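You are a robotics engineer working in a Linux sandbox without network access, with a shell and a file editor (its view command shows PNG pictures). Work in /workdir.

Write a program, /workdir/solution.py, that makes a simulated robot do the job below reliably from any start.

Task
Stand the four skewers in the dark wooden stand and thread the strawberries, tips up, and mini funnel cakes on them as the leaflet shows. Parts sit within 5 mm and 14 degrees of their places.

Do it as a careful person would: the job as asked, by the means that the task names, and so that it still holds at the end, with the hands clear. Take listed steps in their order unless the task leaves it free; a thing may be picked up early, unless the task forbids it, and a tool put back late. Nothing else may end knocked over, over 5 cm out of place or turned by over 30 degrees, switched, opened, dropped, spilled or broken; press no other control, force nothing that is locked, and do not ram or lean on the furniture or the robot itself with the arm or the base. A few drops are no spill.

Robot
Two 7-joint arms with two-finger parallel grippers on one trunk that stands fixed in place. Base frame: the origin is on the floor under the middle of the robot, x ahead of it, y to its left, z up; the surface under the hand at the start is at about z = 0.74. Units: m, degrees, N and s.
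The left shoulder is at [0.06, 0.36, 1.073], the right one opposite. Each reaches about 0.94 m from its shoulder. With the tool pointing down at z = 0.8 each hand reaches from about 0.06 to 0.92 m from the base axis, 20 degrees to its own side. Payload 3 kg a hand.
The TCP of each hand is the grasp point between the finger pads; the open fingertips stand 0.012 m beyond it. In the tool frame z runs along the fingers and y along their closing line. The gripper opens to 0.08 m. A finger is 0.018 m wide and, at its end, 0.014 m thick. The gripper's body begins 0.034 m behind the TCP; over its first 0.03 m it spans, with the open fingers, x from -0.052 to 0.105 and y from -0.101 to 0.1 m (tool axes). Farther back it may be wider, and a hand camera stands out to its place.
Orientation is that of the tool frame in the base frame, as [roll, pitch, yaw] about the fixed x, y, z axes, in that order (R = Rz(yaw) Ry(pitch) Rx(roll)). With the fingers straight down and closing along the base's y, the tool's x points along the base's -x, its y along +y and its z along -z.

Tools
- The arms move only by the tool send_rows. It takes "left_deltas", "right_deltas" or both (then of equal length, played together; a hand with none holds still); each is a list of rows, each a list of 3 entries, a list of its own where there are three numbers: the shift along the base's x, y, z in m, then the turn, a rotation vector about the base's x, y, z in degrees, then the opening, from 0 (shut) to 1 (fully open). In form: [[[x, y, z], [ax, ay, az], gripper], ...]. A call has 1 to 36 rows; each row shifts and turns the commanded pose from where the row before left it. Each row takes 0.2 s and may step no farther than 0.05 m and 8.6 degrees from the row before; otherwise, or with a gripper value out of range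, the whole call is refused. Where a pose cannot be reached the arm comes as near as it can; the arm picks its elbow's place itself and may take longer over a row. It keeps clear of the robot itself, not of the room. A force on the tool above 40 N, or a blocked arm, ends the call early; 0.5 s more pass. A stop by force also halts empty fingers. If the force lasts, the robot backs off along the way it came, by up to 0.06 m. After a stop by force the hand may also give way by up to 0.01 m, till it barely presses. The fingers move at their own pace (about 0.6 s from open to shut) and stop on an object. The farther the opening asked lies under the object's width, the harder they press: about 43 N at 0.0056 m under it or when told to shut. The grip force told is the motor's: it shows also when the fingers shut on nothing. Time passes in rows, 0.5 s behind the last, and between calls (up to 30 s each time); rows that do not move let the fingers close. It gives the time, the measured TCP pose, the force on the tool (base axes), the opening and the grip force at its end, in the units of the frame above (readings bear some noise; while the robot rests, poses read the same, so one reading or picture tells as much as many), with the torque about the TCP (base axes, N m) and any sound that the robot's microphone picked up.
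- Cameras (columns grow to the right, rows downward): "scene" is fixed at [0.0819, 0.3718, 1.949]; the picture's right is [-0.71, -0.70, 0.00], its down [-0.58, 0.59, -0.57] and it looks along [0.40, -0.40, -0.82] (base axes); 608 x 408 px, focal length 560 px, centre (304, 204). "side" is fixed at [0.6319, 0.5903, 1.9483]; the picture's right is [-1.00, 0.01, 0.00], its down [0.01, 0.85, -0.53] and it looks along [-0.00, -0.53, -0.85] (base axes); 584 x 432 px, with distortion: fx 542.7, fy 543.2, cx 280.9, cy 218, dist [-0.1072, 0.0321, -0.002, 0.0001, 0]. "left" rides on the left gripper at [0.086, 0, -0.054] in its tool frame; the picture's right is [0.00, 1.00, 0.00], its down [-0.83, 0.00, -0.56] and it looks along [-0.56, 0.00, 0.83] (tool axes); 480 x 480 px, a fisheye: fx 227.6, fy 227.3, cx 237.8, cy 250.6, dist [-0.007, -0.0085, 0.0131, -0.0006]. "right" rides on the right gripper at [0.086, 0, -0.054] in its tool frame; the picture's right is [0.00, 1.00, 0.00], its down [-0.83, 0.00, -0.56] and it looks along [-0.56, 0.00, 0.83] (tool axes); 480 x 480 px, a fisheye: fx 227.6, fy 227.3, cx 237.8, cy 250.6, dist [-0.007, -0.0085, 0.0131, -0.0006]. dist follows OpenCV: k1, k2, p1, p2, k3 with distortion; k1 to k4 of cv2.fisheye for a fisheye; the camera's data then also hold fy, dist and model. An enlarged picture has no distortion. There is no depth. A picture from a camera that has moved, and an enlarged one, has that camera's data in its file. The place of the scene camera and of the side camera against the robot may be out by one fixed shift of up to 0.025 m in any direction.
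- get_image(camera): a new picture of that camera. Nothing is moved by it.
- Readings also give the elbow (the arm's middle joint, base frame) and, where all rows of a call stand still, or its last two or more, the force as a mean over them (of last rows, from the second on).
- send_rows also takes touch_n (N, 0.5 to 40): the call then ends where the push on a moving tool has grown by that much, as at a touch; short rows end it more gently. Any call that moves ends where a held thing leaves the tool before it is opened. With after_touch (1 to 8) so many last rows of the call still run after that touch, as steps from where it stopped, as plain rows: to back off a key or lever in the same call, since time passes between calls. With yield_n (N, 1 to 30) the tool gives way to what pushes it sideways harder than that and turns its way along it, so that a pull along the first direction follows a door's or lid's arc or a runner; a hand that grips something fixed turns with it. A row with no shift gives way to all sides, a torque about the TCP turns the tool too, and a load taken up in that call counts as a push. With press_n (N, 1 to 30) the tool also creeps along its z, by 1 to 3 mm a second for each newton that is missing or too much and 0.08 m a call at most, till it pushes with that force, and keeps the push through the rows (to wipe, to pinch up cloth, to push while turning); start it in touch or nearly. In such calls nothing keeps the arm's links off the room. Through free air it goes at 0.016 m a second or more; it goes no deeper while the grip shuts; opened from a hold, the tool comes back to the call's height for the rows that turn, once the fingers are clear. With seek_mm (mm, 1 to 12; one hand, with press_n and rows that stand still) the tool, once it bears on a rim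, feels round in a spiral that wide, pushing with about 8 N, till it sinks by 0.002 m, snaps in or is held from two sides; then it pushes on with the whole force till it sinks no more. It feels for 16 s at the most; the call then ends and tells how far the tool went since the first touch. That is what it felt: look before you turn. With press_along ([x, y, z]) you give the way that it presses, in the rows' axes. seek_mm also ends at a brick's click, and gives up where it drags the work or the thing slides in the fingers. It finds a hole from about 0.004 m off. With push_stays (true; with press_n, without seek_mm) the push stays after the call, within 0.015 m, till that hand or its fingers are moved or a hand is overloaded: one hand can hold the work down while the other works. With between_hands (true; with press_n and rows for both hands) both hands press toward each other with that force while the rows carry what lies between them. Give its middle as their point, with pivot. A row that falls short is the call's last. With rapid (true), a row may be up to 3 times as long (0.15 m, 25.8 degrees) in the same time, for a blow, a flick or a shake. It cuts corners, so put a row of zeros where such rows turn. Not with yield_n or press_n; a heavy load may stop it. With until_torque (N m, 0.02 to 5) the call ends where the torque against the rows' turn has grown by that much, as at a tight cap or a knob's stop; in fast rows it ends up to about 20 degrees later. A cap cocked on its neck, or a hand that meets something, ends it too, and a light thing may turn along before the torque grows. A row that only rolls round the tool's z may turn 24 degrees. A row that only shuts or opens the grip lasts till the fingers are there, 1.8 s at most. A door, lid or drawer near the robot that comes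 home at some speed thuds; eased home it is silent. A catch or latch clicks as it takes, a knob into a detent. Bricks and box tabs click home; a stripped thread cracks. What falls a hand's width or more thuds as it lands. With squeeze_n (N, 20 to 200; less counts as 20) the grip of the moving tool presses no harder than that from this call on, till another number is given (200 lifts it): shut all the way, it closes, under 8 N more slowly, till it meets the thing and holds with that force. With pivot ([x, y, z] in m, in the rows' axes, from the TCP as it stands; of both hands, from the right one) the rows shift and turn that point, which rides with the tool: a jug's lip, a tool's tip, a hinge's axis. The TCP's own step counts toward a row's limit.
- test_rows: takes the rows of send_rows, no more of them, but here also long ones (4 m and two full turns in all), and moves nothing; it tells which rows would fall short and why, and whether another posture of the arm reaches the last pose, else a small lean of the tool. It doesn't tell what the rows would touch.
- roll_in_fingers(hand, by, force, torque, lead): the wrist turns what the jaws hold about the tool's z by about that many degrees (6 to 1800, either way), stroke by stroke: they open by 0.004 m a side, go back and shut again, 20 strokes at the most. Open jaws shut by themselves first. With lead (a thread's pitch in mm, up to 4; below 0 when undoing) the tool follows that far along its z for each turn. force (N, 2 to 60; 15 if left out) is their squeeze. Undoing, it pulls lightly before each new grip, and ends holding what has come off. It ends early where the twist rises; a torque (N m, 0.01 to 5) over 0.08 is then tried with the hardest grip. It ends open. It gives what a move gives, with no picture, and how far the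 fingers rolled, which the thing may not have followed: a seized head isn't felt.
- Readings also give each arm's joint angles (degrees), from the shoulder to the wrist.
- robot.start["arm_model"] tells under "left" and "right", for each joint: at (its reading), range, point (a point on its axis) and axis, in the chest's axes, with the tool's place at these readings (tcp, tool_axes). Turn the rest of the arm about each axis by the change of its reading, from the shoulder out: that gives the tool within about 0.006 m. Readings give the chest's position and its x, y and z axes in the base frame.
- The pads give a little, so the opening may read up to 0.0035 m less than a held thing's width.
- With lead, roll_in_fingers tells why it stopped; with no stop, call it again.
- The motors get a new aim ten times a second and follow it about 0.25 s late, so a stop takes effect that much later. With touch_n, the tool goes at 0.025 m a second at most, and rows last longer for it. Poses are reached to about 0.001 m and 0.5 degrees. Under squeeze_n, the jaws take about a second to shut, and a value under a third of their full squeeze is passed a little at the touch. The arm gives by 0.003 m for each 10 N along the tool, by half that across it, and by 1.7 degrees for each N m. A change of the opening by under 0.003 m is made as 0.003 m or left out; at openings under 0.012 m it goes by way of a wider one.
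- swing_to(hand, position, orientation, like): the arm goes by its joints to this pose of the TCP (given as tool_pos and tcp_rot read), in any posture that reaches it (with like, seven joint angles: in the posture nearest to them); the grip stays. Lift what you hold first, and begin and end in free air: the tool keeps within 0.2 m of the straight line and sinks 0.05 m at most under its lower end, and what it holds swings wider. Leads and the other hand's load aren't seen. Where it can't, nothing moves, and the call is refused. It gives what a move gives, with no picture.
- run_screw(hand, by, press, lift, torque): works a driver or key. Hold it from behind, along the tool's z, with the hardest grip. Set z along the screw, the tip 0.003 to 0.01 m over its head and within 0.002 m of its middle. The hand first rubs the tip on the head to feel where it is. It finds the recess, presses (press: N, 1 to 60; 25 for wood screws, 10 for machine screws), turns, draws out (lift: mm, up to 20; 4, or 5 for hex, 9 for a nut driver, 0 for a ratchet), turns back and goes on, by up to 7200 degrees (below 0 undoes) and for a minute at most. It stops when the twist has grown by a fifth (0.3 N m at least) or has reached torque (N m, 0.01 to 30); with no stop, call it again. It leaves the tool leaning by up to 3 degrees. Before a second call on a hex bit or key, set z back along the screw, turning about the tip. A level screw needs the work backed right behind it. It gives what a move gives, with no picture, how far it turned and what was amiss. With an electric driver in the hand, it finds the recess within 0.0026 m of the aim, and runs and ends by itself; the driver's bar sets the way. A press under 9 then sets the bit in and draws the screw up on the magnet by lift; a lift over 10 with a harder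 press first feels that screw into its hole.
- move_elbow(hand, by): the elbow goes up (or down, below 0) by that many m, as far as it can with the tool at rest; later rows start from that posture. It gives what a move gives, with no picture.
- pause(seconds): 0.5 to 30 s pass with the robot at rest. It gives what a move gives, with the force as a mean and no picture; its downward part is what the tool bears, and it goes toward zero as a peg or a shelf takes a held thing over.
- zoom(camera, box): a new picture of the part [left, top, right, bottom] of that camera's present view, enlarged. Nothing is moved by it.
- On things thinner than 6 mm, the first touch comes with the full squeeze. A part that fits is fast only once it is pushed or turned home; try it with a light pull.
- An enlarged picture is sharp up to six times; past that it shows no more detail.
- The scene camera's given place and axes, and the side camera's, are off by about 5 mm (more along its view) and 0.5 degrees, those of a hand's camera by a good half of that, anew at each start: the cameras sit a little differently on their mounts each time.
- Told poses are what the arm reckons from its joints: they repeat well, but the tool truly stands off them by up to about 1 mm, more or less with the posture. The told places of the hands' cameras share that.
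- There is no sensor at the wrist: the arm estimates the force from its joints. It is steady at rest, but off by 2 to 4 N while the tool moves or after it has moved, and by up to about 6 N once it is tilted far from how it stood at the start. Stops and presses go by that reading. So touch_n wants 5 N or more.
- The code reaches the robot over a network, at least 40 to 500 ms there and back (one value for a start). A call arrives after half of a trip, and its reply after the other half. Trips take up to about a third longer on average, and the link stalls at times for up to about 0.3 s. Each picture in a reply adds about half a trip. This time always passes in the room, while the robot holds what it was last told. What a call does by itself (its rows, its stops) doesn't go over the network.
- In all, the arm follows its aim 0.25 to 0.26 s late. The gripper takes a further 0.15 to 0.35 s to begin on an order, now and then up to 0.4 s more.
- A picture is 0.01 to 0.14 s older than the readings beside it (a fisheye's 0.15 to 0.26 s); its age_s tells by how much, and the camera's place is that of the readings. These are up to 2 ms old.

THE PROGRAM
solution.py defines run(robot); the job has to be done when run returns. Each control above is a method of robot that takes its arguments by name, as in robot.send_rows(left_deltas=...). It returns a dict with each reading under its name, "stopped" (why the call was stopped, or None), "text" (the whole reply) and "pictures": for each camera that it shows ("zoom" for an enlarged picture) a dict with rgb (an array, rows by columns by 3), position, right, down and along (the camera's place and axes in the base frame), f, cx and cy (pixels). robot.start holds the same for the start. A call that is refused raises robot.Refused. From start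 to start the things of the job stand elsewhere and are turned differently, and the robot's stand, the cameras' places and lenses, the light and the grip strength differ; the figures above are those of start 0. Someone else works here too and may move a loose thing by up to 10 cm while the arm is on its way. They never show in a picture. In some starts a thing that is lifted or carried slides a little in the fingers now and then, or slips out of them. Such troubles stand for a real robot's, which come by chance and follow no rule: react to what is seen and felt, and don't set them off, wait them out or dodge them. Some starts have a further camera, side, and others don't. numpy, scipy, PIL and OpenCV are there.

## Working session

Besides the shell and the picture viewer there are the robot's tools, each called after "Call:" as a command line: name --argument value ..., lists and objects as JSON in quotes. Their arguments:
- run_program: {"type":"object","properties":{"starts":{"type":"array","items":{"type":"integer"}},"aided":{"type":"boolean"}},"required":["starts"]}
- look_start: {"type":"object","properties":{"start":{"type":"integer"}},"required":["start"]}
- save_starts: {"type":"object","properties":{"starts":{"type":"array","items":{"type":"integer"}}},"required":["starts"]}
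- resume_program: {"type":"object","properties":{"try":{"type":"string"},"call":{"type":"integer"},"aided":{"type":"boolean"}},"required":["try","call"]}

Start 0 reads:
t: 0.0
left_tool_pos: [0.5771, 0.1859, 1.1051]
left_tcp_rot: [180.0, 0.0, -179.9]
left_force: [0.0, 0.0, 0.0]
left_ft_torque: [0.0, 0.0, 0.0]
left_grip_width: 0.08
left_grip_force: 0.2
left_joint angles: [13.1, -1.7, 5.5, 115.4, 0.2, 66.3, 18.6]
left_elbow: [0.1291, 0.336, 1.3911]
right_tool_pos: [0.587, -0.3744, 1.0173]
right_tcp_rot: [179.9, 0.0, -179.9]
right_force: [0.0, 0.0, 0.0]
right_ft_torque: [0.0, 0.0, 0.0]
right_grip_width: 0.08
right_grip_force: 0.0
right_joint angles: [-1.4, 0.0, -0.2, 127.0, 0.1, 53.0, -1.7]
right_elbow: [0.1432, -0.3619, 1.389]
chest position: [-0.0, 0.0, 1.073]
chest axes: [[1.0, 0.0004, 0.0], [-0.0004, 1.0, 0.0], [0.0, 0.0, 1.0]]
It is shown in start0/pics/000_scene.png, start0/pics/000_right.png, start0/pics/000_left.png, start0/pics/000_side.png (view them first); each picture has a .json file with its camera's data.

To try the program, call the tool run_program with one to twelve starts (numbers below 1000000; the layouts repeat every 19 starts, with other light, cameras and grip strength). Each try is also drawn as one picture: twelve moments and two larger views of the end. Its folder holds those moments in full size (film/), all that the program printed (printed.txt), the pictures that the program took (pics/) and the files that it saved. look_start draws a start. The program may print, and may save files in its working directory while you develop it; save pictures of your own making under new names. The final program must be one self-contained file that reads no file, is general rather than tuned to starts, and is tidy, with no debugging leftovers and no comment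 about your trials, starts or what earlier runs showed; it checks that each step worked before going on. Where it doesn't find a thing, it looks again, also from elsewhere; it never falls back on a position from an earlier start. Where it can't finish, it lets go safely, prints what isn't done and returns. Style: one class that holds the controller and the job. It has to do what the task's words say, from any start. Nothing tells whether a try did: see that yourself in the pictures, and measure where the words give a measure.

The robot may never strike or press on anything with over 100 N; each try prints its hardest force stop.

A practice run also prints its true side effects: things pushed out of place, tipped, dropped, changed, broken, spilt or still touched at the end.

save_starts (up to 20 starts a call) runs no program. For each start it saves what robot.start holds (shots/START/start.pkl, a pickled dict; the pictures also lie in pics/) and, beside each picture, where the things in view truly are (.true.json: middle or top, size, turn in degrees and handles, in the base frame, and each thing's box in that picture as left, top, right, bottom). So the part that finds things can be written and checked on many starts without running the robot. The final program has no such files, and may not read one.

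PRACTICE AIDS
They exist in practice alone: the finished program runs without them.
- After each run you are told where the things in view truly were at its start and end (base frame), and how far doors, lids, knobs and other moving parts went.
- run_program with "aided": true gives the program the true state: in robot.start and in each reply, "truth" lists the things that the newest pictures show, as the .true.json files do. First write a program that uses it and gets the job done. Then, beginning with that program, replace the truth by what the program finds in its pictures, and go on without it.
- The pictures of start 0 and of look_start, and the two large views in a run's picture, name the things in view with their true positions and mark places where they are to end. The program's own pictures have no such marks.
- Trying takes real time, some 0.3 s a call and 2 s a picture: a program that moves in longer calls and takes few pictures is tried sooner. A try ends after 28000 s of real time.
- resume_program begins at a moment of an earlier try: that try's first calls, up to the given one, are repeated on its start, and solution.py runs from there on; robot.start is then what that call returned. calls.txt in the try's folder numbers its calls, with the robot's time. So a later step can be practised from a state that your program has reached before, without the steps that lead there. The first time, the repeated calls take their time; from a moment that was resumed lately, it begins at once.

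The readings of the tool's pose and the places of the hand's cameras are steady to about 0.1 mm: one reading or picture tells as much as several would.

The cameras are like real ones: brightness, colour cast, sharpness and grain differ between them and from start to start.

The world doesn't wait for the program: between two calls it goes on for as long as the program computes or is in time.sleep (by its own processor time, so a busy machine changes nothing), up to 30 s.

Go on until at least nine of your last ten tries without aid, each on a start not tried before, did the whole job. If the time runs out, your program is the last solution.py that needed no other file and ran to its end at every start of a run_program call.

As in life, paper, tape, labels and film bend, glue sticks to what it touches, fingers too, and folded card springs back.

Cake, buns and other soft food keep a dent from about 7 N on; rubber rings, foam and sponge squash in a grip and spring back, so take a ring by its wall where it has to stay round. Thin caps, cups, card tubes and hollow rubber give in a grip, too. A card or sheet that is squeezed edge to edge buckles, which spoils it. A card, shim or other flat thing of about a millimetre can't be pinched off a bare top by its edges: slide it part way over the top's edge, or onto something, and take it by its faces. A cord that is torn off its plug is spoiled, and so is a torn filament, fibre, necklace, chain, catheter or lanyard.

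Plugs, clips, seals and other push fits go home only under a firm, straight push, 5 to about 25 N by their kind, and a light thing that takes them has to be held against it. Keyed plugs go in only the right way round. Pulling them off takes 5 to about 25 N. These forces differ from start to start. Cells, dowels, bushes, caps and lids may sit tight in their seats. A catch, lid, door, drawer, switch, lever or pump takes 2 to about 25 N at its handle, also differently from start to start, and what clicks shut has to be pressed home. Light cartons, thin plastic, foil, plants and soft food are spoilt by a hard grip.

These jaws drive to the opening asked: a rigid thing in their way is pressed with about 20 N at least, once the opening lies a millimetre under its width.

```bash
cd /workdir; ls -laR . | head -50; cat start0/pics/*.json
```

```text
.:
total 16
drwxr-xr-x  4 agent agent 4096 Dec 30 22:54 .
drwxr-xr-x 22 root  root  4096 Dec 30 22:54 ..
drwxr-xr-x  2 agent agent 4096 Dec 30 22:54 pics
drwxr-xr-x  3 agent agent 4096 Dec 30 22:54 start0

./pics:
total 8
drwxr-xr-x 2 agent agent 4096 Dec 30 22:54 .
drwxr-xr-x 4 agent agent 4096 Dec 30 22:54 ..

./start0:
total 12
drwxr-xr-x 3 agent agent 4096 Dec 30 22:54 .
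drwxr-xr-x 4 agent agent 4096 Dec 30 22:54 ..
drwxr-xr-x 2 agent agent 4096 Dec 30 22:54 pics

./start0/pics:
total 1316
drwxr-xr-x 2 agent agent   4096 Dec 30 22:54 .
drwxr-xr-x 3 agent agent   4096 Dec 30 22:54 ..
-rw-r--r-- 1 agent agent    272 Jan  1  1970 000_left.json
-rw-r--r-- 1 agent agent 313336 Jan  1  1970 000_left.png
-rw-r--r-- 1 agent agent    273 Jan  1  1970 000_right.json
-rw-r--r-- 1 agent agent 273372 Jan  1  1970 000_right.png
-rw-r--r-- 1 agent agent    196 Jan  1  1970 000_scene.json
-rw-r--r-- 1 agent agent 385190 Jan  1  1970 000_scene.png
-rw-r--r-- 1 agent agent    272 Jan  1  1970 000_side.json
-rw-r--r-- 1 agent agent 341284 Jan  1  1970 000_side.png
{"position": [0.4911, 0.1855, 1.1597], "right": [-0.0018, 1.0, -0.0008], "down": [0.8274, 0.002, 0.5616], "along": [0.5616, 0.0004, -0.8274], "f": 227.6, "cx": 237.8, "cy": 250.6, "fy": 227.3, "dist": [-0.007, -0.0085, 0.0131, -0.0006], "model": "fisheye", "age_s": 0.189}{"position": [0.4993, -0.3739, 1.0715], "right": [-0.0019, 1.0, 0.0005], "down": [0.8269, 0.0013, 0.5622], "along": [0.5622, 0.0013, -0.8269], "f": 227.6, "cx": 237.8, "cy": 250.6, "fy": 227.3, "dist": [-0.007, -0.0085, 0.0131, -0.0006], "model": "fisheye", "age_s": 0.212}{"position": [0.0819, 0.3718, 1.949], "right": [-0.7146, -0.6995, 0.0], "down": [-0.577, 0.5895, -0.5654], "along": [0.3955, -0.404, -0.8248], "f": 560.5, "cx": 304.0, "cy": 204.0, "age_s": 0.023}{"position": [0.6319, 0.5903, 1.9483], "right": [-1.0, 0.0075, 0.0], "down": [0.0064, 0.8491, -0.5282], "along": [-0.004, -0.5281, -0.8491], "f": 542.7, "cx": 280.9, "cy": 218.0, "fy": 543.2, "dist": [-0.1072, 0.0321, -0.002, 0.0001, 0], "model": "radial", "age_s": 0.037}
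```

View /workdir/start0/pics/000_scene.png

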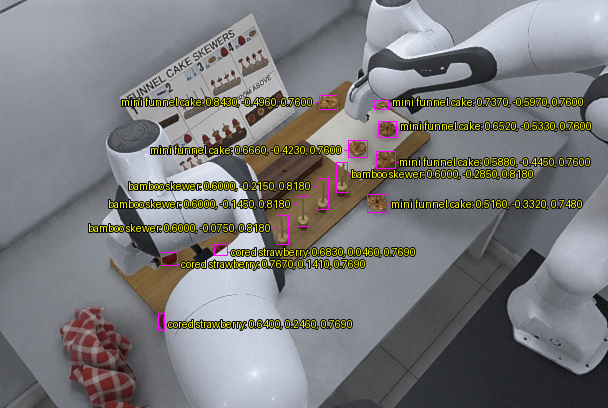

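View /workdir/start0/pics/000_right.png

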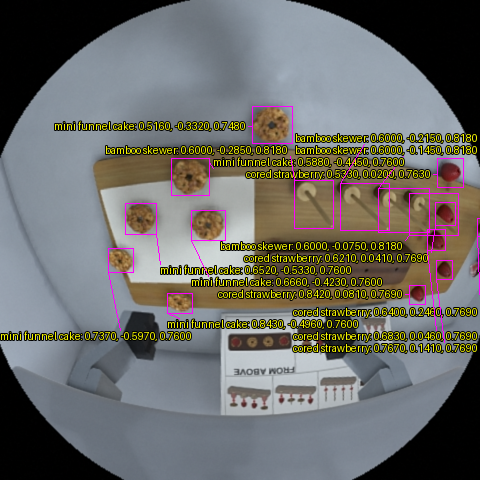

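View /workdir/start0/pics/000_left.png

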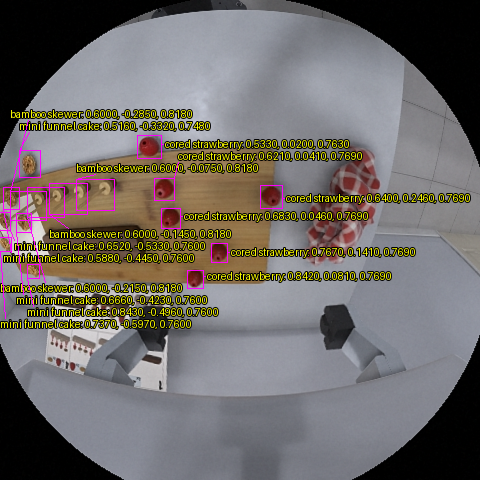

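View /workdir/start0/pics/000_side.png

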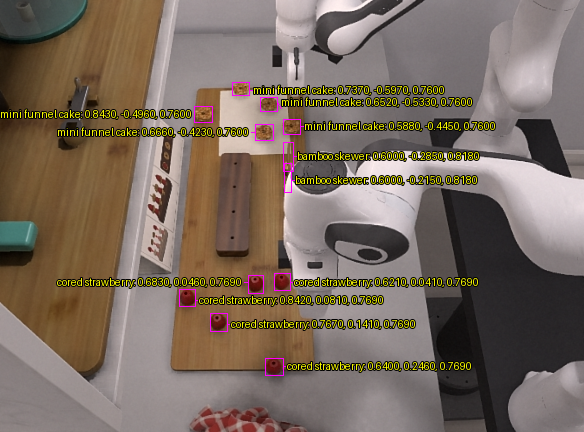

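Call:
save_starts --starts '[0,1,2,3,4,5,6,7,8,9,10,11,12,13,14,15,16,17,18]'

```text
shots/0: start.pkl, pics/000_scene.true.json, pics/000_right.true.json, pics/000_left.true.json, pics/000_side.true.json
shots/1: start.pkl, pics/000_scene.true.json, pics/000_right.true.json, pics/000_left.true.json, pics/000_side.true.json
shots/2: start.pkl, pics/000_scene.true.json, pics/000_right.true.json, pics/000_left.true.json, pics/000_side.true.json
shots/3: start.pkl, pics/000_scene.true.json, pics/000_right.true.json, pics/000_left.true.json, pics/000_side.true.json
shots/4: start.pkl, pics/000_scene.true.json, pics/000_right.true.json, pics/000_left.true.json, pics/000_side.true.json
shots/5: start.pkl, pics/000_scene.true.json, pics/000_right.true.json, pics/000_left.true.json, pics/000_side.true.json
shots/6: start.pkl, pics/000_scene.true.json, pics/000_right.true.json, pics/000_left.true.json, pics/000_side.true.json
shots/7: start.pkl, pics/000_scene.true.json, pics/000_right.true.json, pics/000_left.true.json, pics/000_side.true.json
shots/8: start.pkl, pics/000_scene.true.json, pics/000_right.true.json, pics/000_left.true.json, pics/000_side.true.json
shots/9: start.pkl, pics/000_scene.true.json, pics/000_right.true.json, pics/000_left.true.json, pics/000_side.true.json
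shots/10: start.pkl, pics/000_scene.true.json, pics/000_right.true.json, pics/000_left.true.json, pics/000_side.true.json
shots/11: start.pkl, pics/000_scene.true.json, pics/000_right.true.json, pics/000_left.true.json, pics/000_side.true.json
shots/12: start.pkl, pics/000_scene.true.json, pics/000_right.true.json, pics/000_left.true.json, pics/000_side.true.json
shots/13: start.pkl, pics/000_scene.true.json, pics/000_right.true.json, pics/000_left.true.json, pics/000_side.true.json
shots/14: start.pkl, pics/000_scene.true.json, pics/000_right.true.json, pics/000_left.true.json, pics/000_side.true.json
shots/15: start.pkl, pics/000_scene.true.json, pics/000_right.true.json, pics/000_left.true.json, pics/000_side.true.json
shots/16: start.pkl, pics/000_scene.true.json, pics/000_right.true.json, pics/000_left.true.json, pics/000_side.true.json
shots/17: start.pkl, pics/000_scene.true.json, pics/000_right.true.json, pics/000_left.true.json, pics/000_side.true.json
shots/18: start.pkl, pics/000_scene.true.json, pics/000_right.true.json, pics/000_left.true.json, pics/000_side.true.json
```

```bash
cd /workdir; ls -R shots | head -40; nproc; free -g; python3 -c "import cv2, scipy, numpy, sys; print(cv2.__version__, scipy.__version__, numpy.__version__, sys.version)"; pip list 2>/dev/null | head -50
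```

```text
shots:
0
1
10
11
12
13
14
15
16
17
18
2
3
4
5
6
7
8
9

shots/0:
pics
start.pkl

shots/0/pics:
000_left.json
000_left.png
000_left.true.json
000_right.json
000_right.png
000_right.true.json
000_scene.json
000_scene.png
000_scene.true.json
000_side.json
000_side.png
000_side.true.json

shots/1:
2
               total        used        free      shared  buff/cache   available
Mem:               3           0           3           0           0           3
Swap:              0           0           0
4.12.0 1.16.1 2.3.5 3.13.15 (main, Aug  5 2026, 12:25:43) [GCC 15.3.0]
```

```bash
cd /workdir; python3 -c "
import json,pickle
print(json.dumps(json.load(open('shots/0/pics/000_side.true.json')),indent=0)[:200])
for t in json.load(open('shots/0/pics/000_side.true.json')): print(t)
s=pickle.load(open('shots/0/start.pkl','rb'))
for k,v in s.items():
    if k=='pictures':
        for c,p in v.items(): print(c,{a:(b if a!='rgb' else b.shape) for a,b in p.items()})
    else: print(k,':',v)
"
```

```text
{
"time_s": 0.0,
"things": [
{
"name": "bamboo skewer",
"centre": [
0.6,
-0.075,
0.818
],
"size": [
0.027,
0.027,
0.132
],
"yaw": -90.0,
"tilt": 0,
"foot_top_z": [
0.752,
0.884
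]
},
{
"name": "cored s
time_s
things
stopped : None
text : t: 0.0
left_tool_pos: [0.5771, 0.1859, 1.1051]
left_tcp_rot: [180.0, 0.0, -179.9]
left_force: [0.0, 0.0, 0.0]
left_ft_torque: [0.0, 0.0, 0.0]
left_grip_width: 0.08
left_grip_force: 0.2
left_joint angles: [13.1, -1.7, 5.5, 115.4, 0.2, 66.3, 18.6]
left_elbow: [0.1291, 0.336, 1.3911]
right_tool_pos: [0.587, -0.3744, 1.0173]
right_tcp_rot: [179.9, 0.0, -179.9]
right_force: [0.0, 0.0, 0.0]
right_ft_torque: [0.0, 0.0, 0.0]
right_grip_width: 0.08
right_grip_force: 0.0
right_joint angles: [-1.4, 0.0, -0.2, 127.0, 0.1, 53.0, -1.7]
right_elbow: [0.1432, -0.3619, 1.389]
chest position: [-0.0, 0.0, 1.073]
chest axes: [[1.0, 0.0004, 0.0], [-0.0004, 1.0, 0.0], [0.0, 0.0, 1.0]]
t : 0.0
left_tool_pos : [0.5771, 0.1859, 1.1051]
left_tcp_rot : [180.0, 0.0, -179.9]
left_force : [0.0, 0.0, 0.0]
left_ft_torque : [0.0, 0.0, 0.0]
left_grip_width : 0.08
left_grip_force : 0.2
left_joint angles : [13.1, -1.7, 5.5, 115.4, 0.2, 66.3, 18.6]
left_elbow : [0.1291, 0.336, 1.3911]
right_tool_pos : [0.587, -0.3744, 1.0173]
right_tcp_rot : [179.9, 0.0, -179.9]
right_force : [0.0, 0.0, 0.0]
right_ft_torque : [0.0, 0.0, 0.0]
right_grip_width : 0.08
right_grip_force : 0.0
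right_joint angles : [-1.4, 0.0, -0.2, 127.0, 0.1, 53.0, -1.7]
right_elbow : [0.1432, -0.3619, 1.389]
chest position : [-0.0, 0.0, 1.073]
chest axes : [[1.0, 0.0004, 0.0], [-0.0004, 1.0, 0.0], [0.0, 0.0, 1.0]]
scene {'position': array([0.0819, 0.3718, 1.949 ]), 'right': array([-0.7146, -0.6995,  0.    ]), 'down': array([-0.577 ,  0.5895, -0.5654]), 'along': array([ 0.3955, -0.404 , -0.8248]), 'f': 560.5, 'cx': 304.0, 'cy': 204.0, 'age_s': 0.023, 'rgb': (408, 608, 3)}
right {'position': array([ 0.4993, -0.3739,  1.0715]), 'right': array([-1.9e-03,  1.0e+00,  5.0e-04]), 'down': array([0.8269, 0.0013, 0.5622]), 'along': array([ 0.5622,  0.0013, -0.8269]), 'f': 227.6, 'cx': 237.8, 'cy': 250.6, 'fy': 227.3, 'dist': array([-0.007 , -0.0085,  0.0131, -0.0006]), 'model': 'fisheye', 'age_s': 0.212, 'rgb': (480, 480, 3)}
left {'position': array([0.4911, 0.1855, 1.1597]), 'right': array([-1.8e-03,  1.0e+00, -8.0e-04]), 'down': array([0.8274, 0.002 , 0.5616]), 'along': array([ 5.616e-01,  4.000e-04, -8.274e-01]), 'f': 227.6, 'cx': 237.8, 'cy': 250.6, 'fy': 227.3, 'dist': array([-0.007 , -0.0085,  0.0131, -0.0006]), 'model': 'fisheye', 'age_s': 0.189, 'rgb': (480, 480, 3)}
side {'position': array([0.6319, 0.5903, 1.9483]), 'right': array([-1.    ,  0.0075,  0.    ]), 'down': array([ 0.0064,  0.8491, -0.5282]), 'along': array([-0.004 , -0.5281, -0.8491]), 'f': 542.7, 'cx': 280.9, 'cy': 218.0, 'fy': 543.2, 'dist': array([-1.072e-01,  3.210e-02, -2.000e-03,  1.000e-04,  0.000e+00]), 'model': 'radial', 'age_s': 0.037, 'rgb': (432, 584, 3)}
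arm_model : {'left': {'at': [13.1, -1.67, 5.47, 115.4, 0.17, 66.28, 18.57], 'range': [[-164.0, 164.0], [-99.0, 99.0], [-164.0, 164.0], [6.0, 174.0], [-164.0, 164.0], [-33.0, 179.0], [-209.0, 119.0]], 'point': [[0.06, 0.36, 0.0], [0.06, 0.36, 0.0], [0.051, 0.3621, 0.3159], [0.1292, 0.3358, 0.3183], [0.494, 0.2135, 0.2392], [0.494, 0.2135, 0.2392], [0.5774, 0.1856, 0.1322]], 'axis': [[0.0, 0.0, -1.0], [0.2266, 0.974, 0.0], [0.0284, -0.0066, -0.9996], [0.3184, 0.9479, 0.0028], [-0.8681, 0.2904, 0.4025], [0.3173, 0.9483, 0.0001], [0.0003, -0.0002, 1.0]], 'slides': [False, False, False, False, False, False, False], 'tcp': [0.5773, 0.1856, 0.0322], 'tool_axes': [[-1.0, -0.0012, 0.0003], [-0.0012, 1.0, 0.0002], [-0.0003, 0.0002, -1.0]]}, 'right': {'at': [-1.37, 0.0, -0.23, 126.95, 0.08, 53.03, -1.74], 'range': [[-164.0, 164.0], [-99.0, 99.0], [-164.0, 164.0], [6.0, 174.0], [-164.0, 164.0], [-33.0, 179.0], [-209.0, 119.0]], 'point': [[0.06, -0.36, 0.0], [0.06, -0.36, 0.0], [0.06, -0.36, 0.316], [0.1425, -0.3623, 0.316], [0.4988, -0.3723, 0.1511], [0.4988, -0.3723, 0.1511], [0.5868, -0.3747, 0.0441]], 'axis': [[0.0, 0.0, 1.0], [0.024, 0.9997, 0.0], [0.0, 0.0, 1.0], [0.028, 0.9996, 0.0], [0.7988, -0.0224, -0.6012], [0.0288, 0.9996, 0.0011], [0.0003, 0.0011, -1.0]], 'slides': [False, False, False, False, False, False, False], 'tcp': [0.5868, -0.3746, -0.0559], 'tool_axes': [[-1.0, -0.0015, -0.0003], [-0.0015, 1.0, 0.0011], [0.0003, 0.0011, -1.0]]}}
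```

```bash
cd /workdir; python3 -c "
import json,pickle
for s in range(19):
  T={}
  for c in ['scene','side','left','right']:
    try: d=json.load(open(f'shots/{s}/pics/000_{c}.true.json'))
    except Exception as e: print(s,'no',c); continue
    for t in d['things']:
        T[(t['name'],tuple(t['centre']))]=t
  if s<2:
    for k in sorted(T): print(T[k])
  st=pickle.load(open(f'shots/{s}/start.pkl','rb'))
  from collections import Counter
  print(s,Counter(k[0] for k in T), st['left_tool_pos'],st['right_tool_pos'],st['chest position'], list(st['pictures']))
"
```

```text
{'name': 'bamboo skewer', 'centre': [0.6, -0.285, 0.818], 'size': [0.027, 0.027, 0.132], 'yaw': -90.0, 'tilt': 0, 'foot_top_z': [0.752, 0.884], 'box': [294, 180, 333, 228]}
{'name': 'bamboo skewer', 'centre': [0.6, -0.215, 0.818], 'size': [0.027, 0.027, 0.132], 'yaw': -90.0, 'tilt': 0, 'foot_top_z': [0.752, 0.884], 'box': [340, 183, 389, 230]}
{'name': 'bamboo skewer', 'centre': [0.6, -0.145, 0.818], 'size': [0.027, 0.027, 0.132], 'yaw': -90.0, 'tilt': 0, 'foot_top_z': [0.752, 0.884], 'box': [378, 188, 429, 232]}
{'name': 'bamboo skewer', 'centre': [0.6, -0.075, 0.818], 'size': [0.027, 0.027, 0.132], 'yaw': -90.0, 'tilt': 0, 'foot_top_z': [0.752, 0.884], 'box': [409, 193, 458, 235]}
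{'name': 'cored strawberry', 'centre': [0.533, 0.02, 0.763], 'size': [0.038, 0.036, 0.034], 'yaw': -136.0, 'tilt': 25, 'foot_top_z': [0.736, 0.789], 'box': [437, 158, 463, 187]}
{'name': 'cored strawberry', 'centre': [0.621, 0.041, 0.769], 'size': [0.038, 0.036, 0.034], 'yaw': 99.0, 'tilt': 0, 'foot_top_z': [0.752, 0.786], 'box': [435, 202, 455, 225]}
{'name': 'cored strawberry', 'centre': [0.64, 0.246, 0.769], 'size': [0.038, 0.036, 0.034], 'yaw': -172.0, 'tilt': 0, 'foot_top_z': [0.752, 0.786], 'box': [477, 218, 492, 236]}
{'name': 'cored strawberry', 'centre': [0.683, 0.046, 0.769], 'size': [0.038, 0.036, 0.034], 'yaw': -7.0, 'tilt': 0, 'foot_top_z': [0.752, 0.786], 'box': [427, 229, 445, 250]}
{'name': 'cored strawberry', 'centre': [0.767, 0.141, 0.769], 'size': [0.038, 0.036, 0.034], 'yaw': -138.0, 'tilt': 0, 'foot_top_z': [0.752, 0.786], 'box': [436, 260, 452, 279]}
{'name': 'cored strawberry', 'centre': [0.842, 0.081, 0.769], 'size': [0.038, 0.036, 0.034], 'yaw': 72.0, 'tilt': 0, 'foot_top_z': [0.752, 0.786], 'box': [409, 285, 425, 304]}
{'name': 'mini funnel cake', 'centre': [0.516, -0.332, 0.748], 'size': [0.052, 0.052, 0.016], 'yaw': -105.0, 'tilt': 0, 'foot_top_z': [0.74, 0.756], 'box': [252, 106, 292, 143]}
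{'name': 'mini funnel cake', 'centre': [0.588, -0.445, 0.76], 'size': [0.052, 0.052, 0.016], 'yaw': -175.0, 'tilt': 0, 'foot_top_z': [0.752, 0.768], 'box': [171, 158, 209, 195]}
{'name': 'mini funnel cake', 'centre': [0.652, -0.533, 0.76], 'size': [0.052, 0.052, 0.016], 'yaw': -157.0, 'tilt': 0, 'foot_top_z': [0.752, 0.768], 'box': [125, 203, 156, 234]}
{'name': 'mini funnel cake', 'centre': [0.666, -0.423, 0.76], 'size': [0.052, 0.052, 0.016], 'yaw': 102.0, 'tilt': 0, 'foot_top_z': [0.752, 0.768], 'box': [191, 210, 225, 240]}
{'name': 'mini funnel cake', 'centre': [0.737, -0.597, 0.76], 'size': [0.052, 0.052, 0.016], 'yaw': -48.0, 'tilt': 0, 'foot_top_z': [0.752, 0.768], 'box': [108, 248, 133, 272]}
{'name': 'mini funnel cake', 'centre': [0.843, -0.496, 0.76], 'size': [0.052, 0.052, 0.016], 'yaw': -36.0, 'tilt': 0, 'foot_top_z': [0.752, 0.768], 'box': [167, 293, 192, 313]}
0 Counter({'cored strawberry': 6, 'mini funnel cake': 6, 'bamboo skewer': 4}) [0.5771, 0.1859, 1.1051] [0.587, -0.3744, 1.0173] [-0.0, 0.0, 1.073] ['scene', 'right', 'left', 'side']
{'name': 'bamboo skewer', 'centre': [0.55, -0.235, 0.818], 'size': [0.027, 0.027, 0.132], 'yaw': -90.0, 'tilt': 0, 'foot_top_z': [0.752, 0.884], 'box': [270, 175, 296, 213]}
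{'name': 'bamboo skewer', 'centre': [0.55, -0.165, 0.818], 'size': [0.027, 0.027, 0.132], 'yaw': -90.0, 'tilt': 0, 'foot_top_z': [0.752, 0.884], 'box': [312, 177, 350, 215]}
{'name': 'bamboo skewer', 'centre': [0.55, -0.095, 0.818], 'size': [0.027, 0.027, 0.132], 'yaw': -90.0, 'tilt': 0, 'foot_top_z': [0.752, 0.884], 'box': [350, 181, 393, 218]}
{'name': 'bamboo skewer', 'centre': [0.55, -0.025, 0.818], 'size': [0.027, 0.027, 0.132], 'yaw': -90.0, 'tilt': 0, 'foot_top_z': [0.752, 0.884], 'box': [382, 185, 426, 221]}
{'name': 'cored strawberry', 'centre': [0.559, 0.026, 0.769], 'size': [0.038, 0.036, 0.034], 'yaw': -164.0, 'tilt': 0, 'foot_top_z': [0.752, 0.786], 'box': [393, 186, 414, 208]}
{'name': 'cored strawberry', 'centre': [0.576, 0.12, 0.769], 'size': [0.038, 0.036, 0.034], 'yaw': -37.0, 'tilt': 0, 'foot_top_z': [0.752, 0.786], 'box': [420, 198, 439, 219]}
{'name': 'cored strawberry', 'centre': [0.58, 0.314, 0.763], 'size': [0.038, 0.036, 0.034], 'yaw': 59.0, 'tilt': 30, 'foot_top_z': [0.736, 0.791], 'box': [462, 207, 478, 225]}
{'name': 'cored strawberry', 'centre': [0.625, 0.221, 0.769], 'size': [0.038, 0.036, 0.034], 'yaw': 154.0, 'tilt': 0, 'foot_top_z': [0.752, 0.786], 'box': [439, 222, 455, 239]}
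{'name': 'cored strawberry', 'centre': [0.674, 0.109, 0.769], 'size': [0.038, 0.036, 0.034], 'yaw': -161.0, 'tilt': 0, 'foot_top_z': [0.752, 0.786], 'box': [405, 237, 421, 256]}
{'name': 'cored strawberry', 'centre': [0.753, 0.216, 0.769], 'size': [0.038, 0.036, 0.034], 'yaw': -70.0, 'tilt': 0, 'foot_top_z': [0.752, 0.786], 'box': [420, 263, 434, 280]}
{'name': 'mini funnel cake', 'centre': [0.574, -0.54, 0.76], 'size': [0.052, 0.052, 0.016], 'yaw': -142.0, 'tilt': 0, 'foot_top_z': [0.752, 0.768], 'box': [95, 185, 121, 214]}
{'name': 'mini funnel cake', 'centre': [0.58, -0.306, 0.76], 'size': [0.052, 0.052, 0.016], 'yaw': -36.0, 'tilt': 0, 'foot_top_z': [0.752, 0.768], 'box': [219, 182, 249, 211]}
{'name': 'mini funnel cake', 'centre': [0.602, -0.423, 0.76], 'size': [0.052, 0.052, 0.016], 'yaw': -23.0, 'tilt': 0, 'foot_top_z': [0.752, 0.768], 'box': [153, 196, 182, 224]}
{'name': 'mini funnel cake', 'centre': [0.69, -0.429, 0.76], 'size': [0.052, 0.052, 0.016], 'yaw': 178.0, 'tilt': 0, 'foot_top_z': [0.752, 0.768], 'box': [159, 239, 184, 263]}
{'name': 'mini funnel cake', 'centre': [0.697, -0.351, 0.76], 'size': [0.052, 0.052, 0.016], 'yaw': 111.0, 'tilt': 0, 'foot_top_z': [0.752, 0.768], 'box': [198, 243, 225, 266]}
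{'name': 'mini funnel cake', 'centre': [0.774, -0.484, 0.76], 'size': [0.052, 0.052, 0.016], 'yaw': -1.0, 'tilt': 0, 'foot_top_z': [0.752, 0.768], 'box': [143, 272, 166, 291]}
1 Counter({'cored strawberry': 6, 'mini funnel cake': 6, 'bamboo skewer': 4}) [0.4915, 0.2287, 1.0245] [0.5302, -0.297, 1.0628] [-0.0, 0.0001, 1.0729] ['scene', 'right', 'left', 'side']
2 Counter({'cored strawberry': 6, 'mini funnel cake': 6, 'bamboo skewer': 4}) [0.4915, 0.1776, 1.0913] [0.5686, -0.2826, 1.0685] [-0.0, 0.0, 1.0729] ['scene', 'right', 'left', 'side']
3 Counter({'cored strawberry': 6, 'mini funnel cake': 6, 'bamboo skewer': 4}) [0.437, 0.2921, 1.0556] [0.59, -0.1311, 1.0899] [0.0001, 0.0002, 1.073] ['scene', 'right', 'left', 'side']
4 Counter({'cored strawberry': 6, 'mini funnel cake': 6, 'bamboo skewer': 4}) [0.576, 0.2136, 1.0102] [0.5703, -0.2623, 1.0323] [0.0, -0.0001, 1.073] ['scene', 'right', 'left', 'side']
5 Counter({'cored strawberry': 6, 'mini funnel cake': 6, 'bamboo skewer': 4}) [0.5027, 0.1888, 1.0832] [0.5067, -0.2709, 1.0032] [0.0001, -0.0001, 1.0729] ['scene', 'right', 'left', 'side']
6 Counter({'cored strawberry': 6, 'mini funnel cake': 6, 'bamboo skewer': 4}) [0.4792, 0.2487, 1.0922] [0.6378, -0.2332, 1.0215] [0.0001, -0.0001, 1.073] ['scene', 'right', 'left', 'side']
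7 Counter({'cored strawberry': 6, 'mini funnel cake': 6, 'bamboo skewer': 4}) [0.5396, 0.2618, 1.1067] [0.5044, -0.198, 1.1013] [-0.0002, -0.0, 1.0729] ['scene', 'right', 'left', 'side']
8 Counter({'cored strawberry': 6, 'mini funnel cake': 6, 'bamboo skewer': 4}) [0.6803, 0.1316, 1.0198] [0.5136, -0.3155, 1.0732] [-0.0002, -0.0001, 1.0729] ['scene', 'right', 'left', 'side']
9 Counter({'cored strawberry': 6, 'mini funnel cake': 6, 'bamboo skewer': 4}) [0.5402, 0.1432, 1.0641] [0.4824, -0.3427, 1.0654] [-0.0001, -0.0001, 1.073] ['scene', 'right', 'left', 'side']
10 Counter({'cored strawberry': 6, 'mini funnel cake': 6, 'bamboo skewer': 4}) [0.5305, 0.1487, 1.0964] [0.5825, -0.3168, 1.0451] [-0.0001, 0.0001, 1.0729] ['scene', 'right', 'left', 'side']
11 Counter({'cored strawberry': 6, 'mini funnel cake': 6, 'bamboo skewer': 4}) [0.5518, 0.1347, 1.0336] [0.5494, -0.3374, 1.1029] [0.0001, 0.0, 1.0731] ['scene', 'right', 'left', 'side']
12 Counter({'cored strawberry': 6, 'mini funnel cake': 6, 'bamboo skewer': 4}) [0.5946, 0.192, 1.095] [0.5688, -0.1962, 1.0007] [0.0, 0.0001, 1.073] ['scene', 'right', 'left', 'side']
13 Counter({'cored strawberry': 6, 'mini funnel cake': 6, 'bamboo skewer': 4}) [0.6606, 0.1585, 1.0535] [0.6043, -0.2885, 1.0478] [0.0001, -0.0, 1.073] ['scene', 'right', 'left', 'side']
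14 Counter({'cored strawberry': 6, 'mini funnel cake': 6, 'bamboo skewer': 4}) [0.567, 0.2261, 1.0183] [0.572, -0.167, 1.1034] [0.0001, 0.0001, 1.0731] ['scene', 'right', 'left', 'side']
15 Counter({'cored strawberry': 6, 'mini funnel cake': 6, 'bamboo skewer': 4}) [0.5388, 0.2452, 1.0991] [0.605, -0.1774, 1.0927] [-0.0002, -0.0, 1.0731] ['scene', 'right', 'left', 'side']
16 Counter({'cored strawberry': 6, 'mini funnel cake': 6, 'bamboo skewer': 4}) [0.4494, 0.2525, 1.0541] [0.5177, -0.1952, 1.0264] [0.0003, 0.0, 1.073] ['scene', 'right', 'left', 'side']
17 Counter({'cored strawberry': 6, 'mini funnel cake': 6, 'bamboo skewer': 4}) [0.602, 0.2079, 1.0171] [0.5806, -0.2807, 1.057] [0.0001, 0.0, 1.073] ['scene', 'right', 'left', 'side']
18 Counter({'cored strawberry': 6, 'mini funnel cake': 6, 'bamboo skewer': 4}) [0.5412, 0.1849, 1.0923] [0.6009, -0.2541, 1.0778] [-0.0001, 0.0, 1.0731] ['scene', 'right', 'left', 'side']
```

```bash
cd /workdir; mkdir -p tmp; python3 -c "
import cv2,numpy as np
for name,rng in [('a',range(0,6)),('b',range(6,12)),('c',range(12,19))]:
  ims=[cv2.imread(f'shots/{s}/pics/000_scene.png') for s in rng]
  ims=[cv2.resize(i,(608,408)) for i in ims]
  while len(ims)%3: ims.append(np.zeros_like(ims[0]))
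  cv2.imwrite(f'tmp/scene_{name}.png',np.vstack([np.hstack(ims[i:i+3]) for i in range(0,len(ims),3)]))
"
```

```text
(no output)
```

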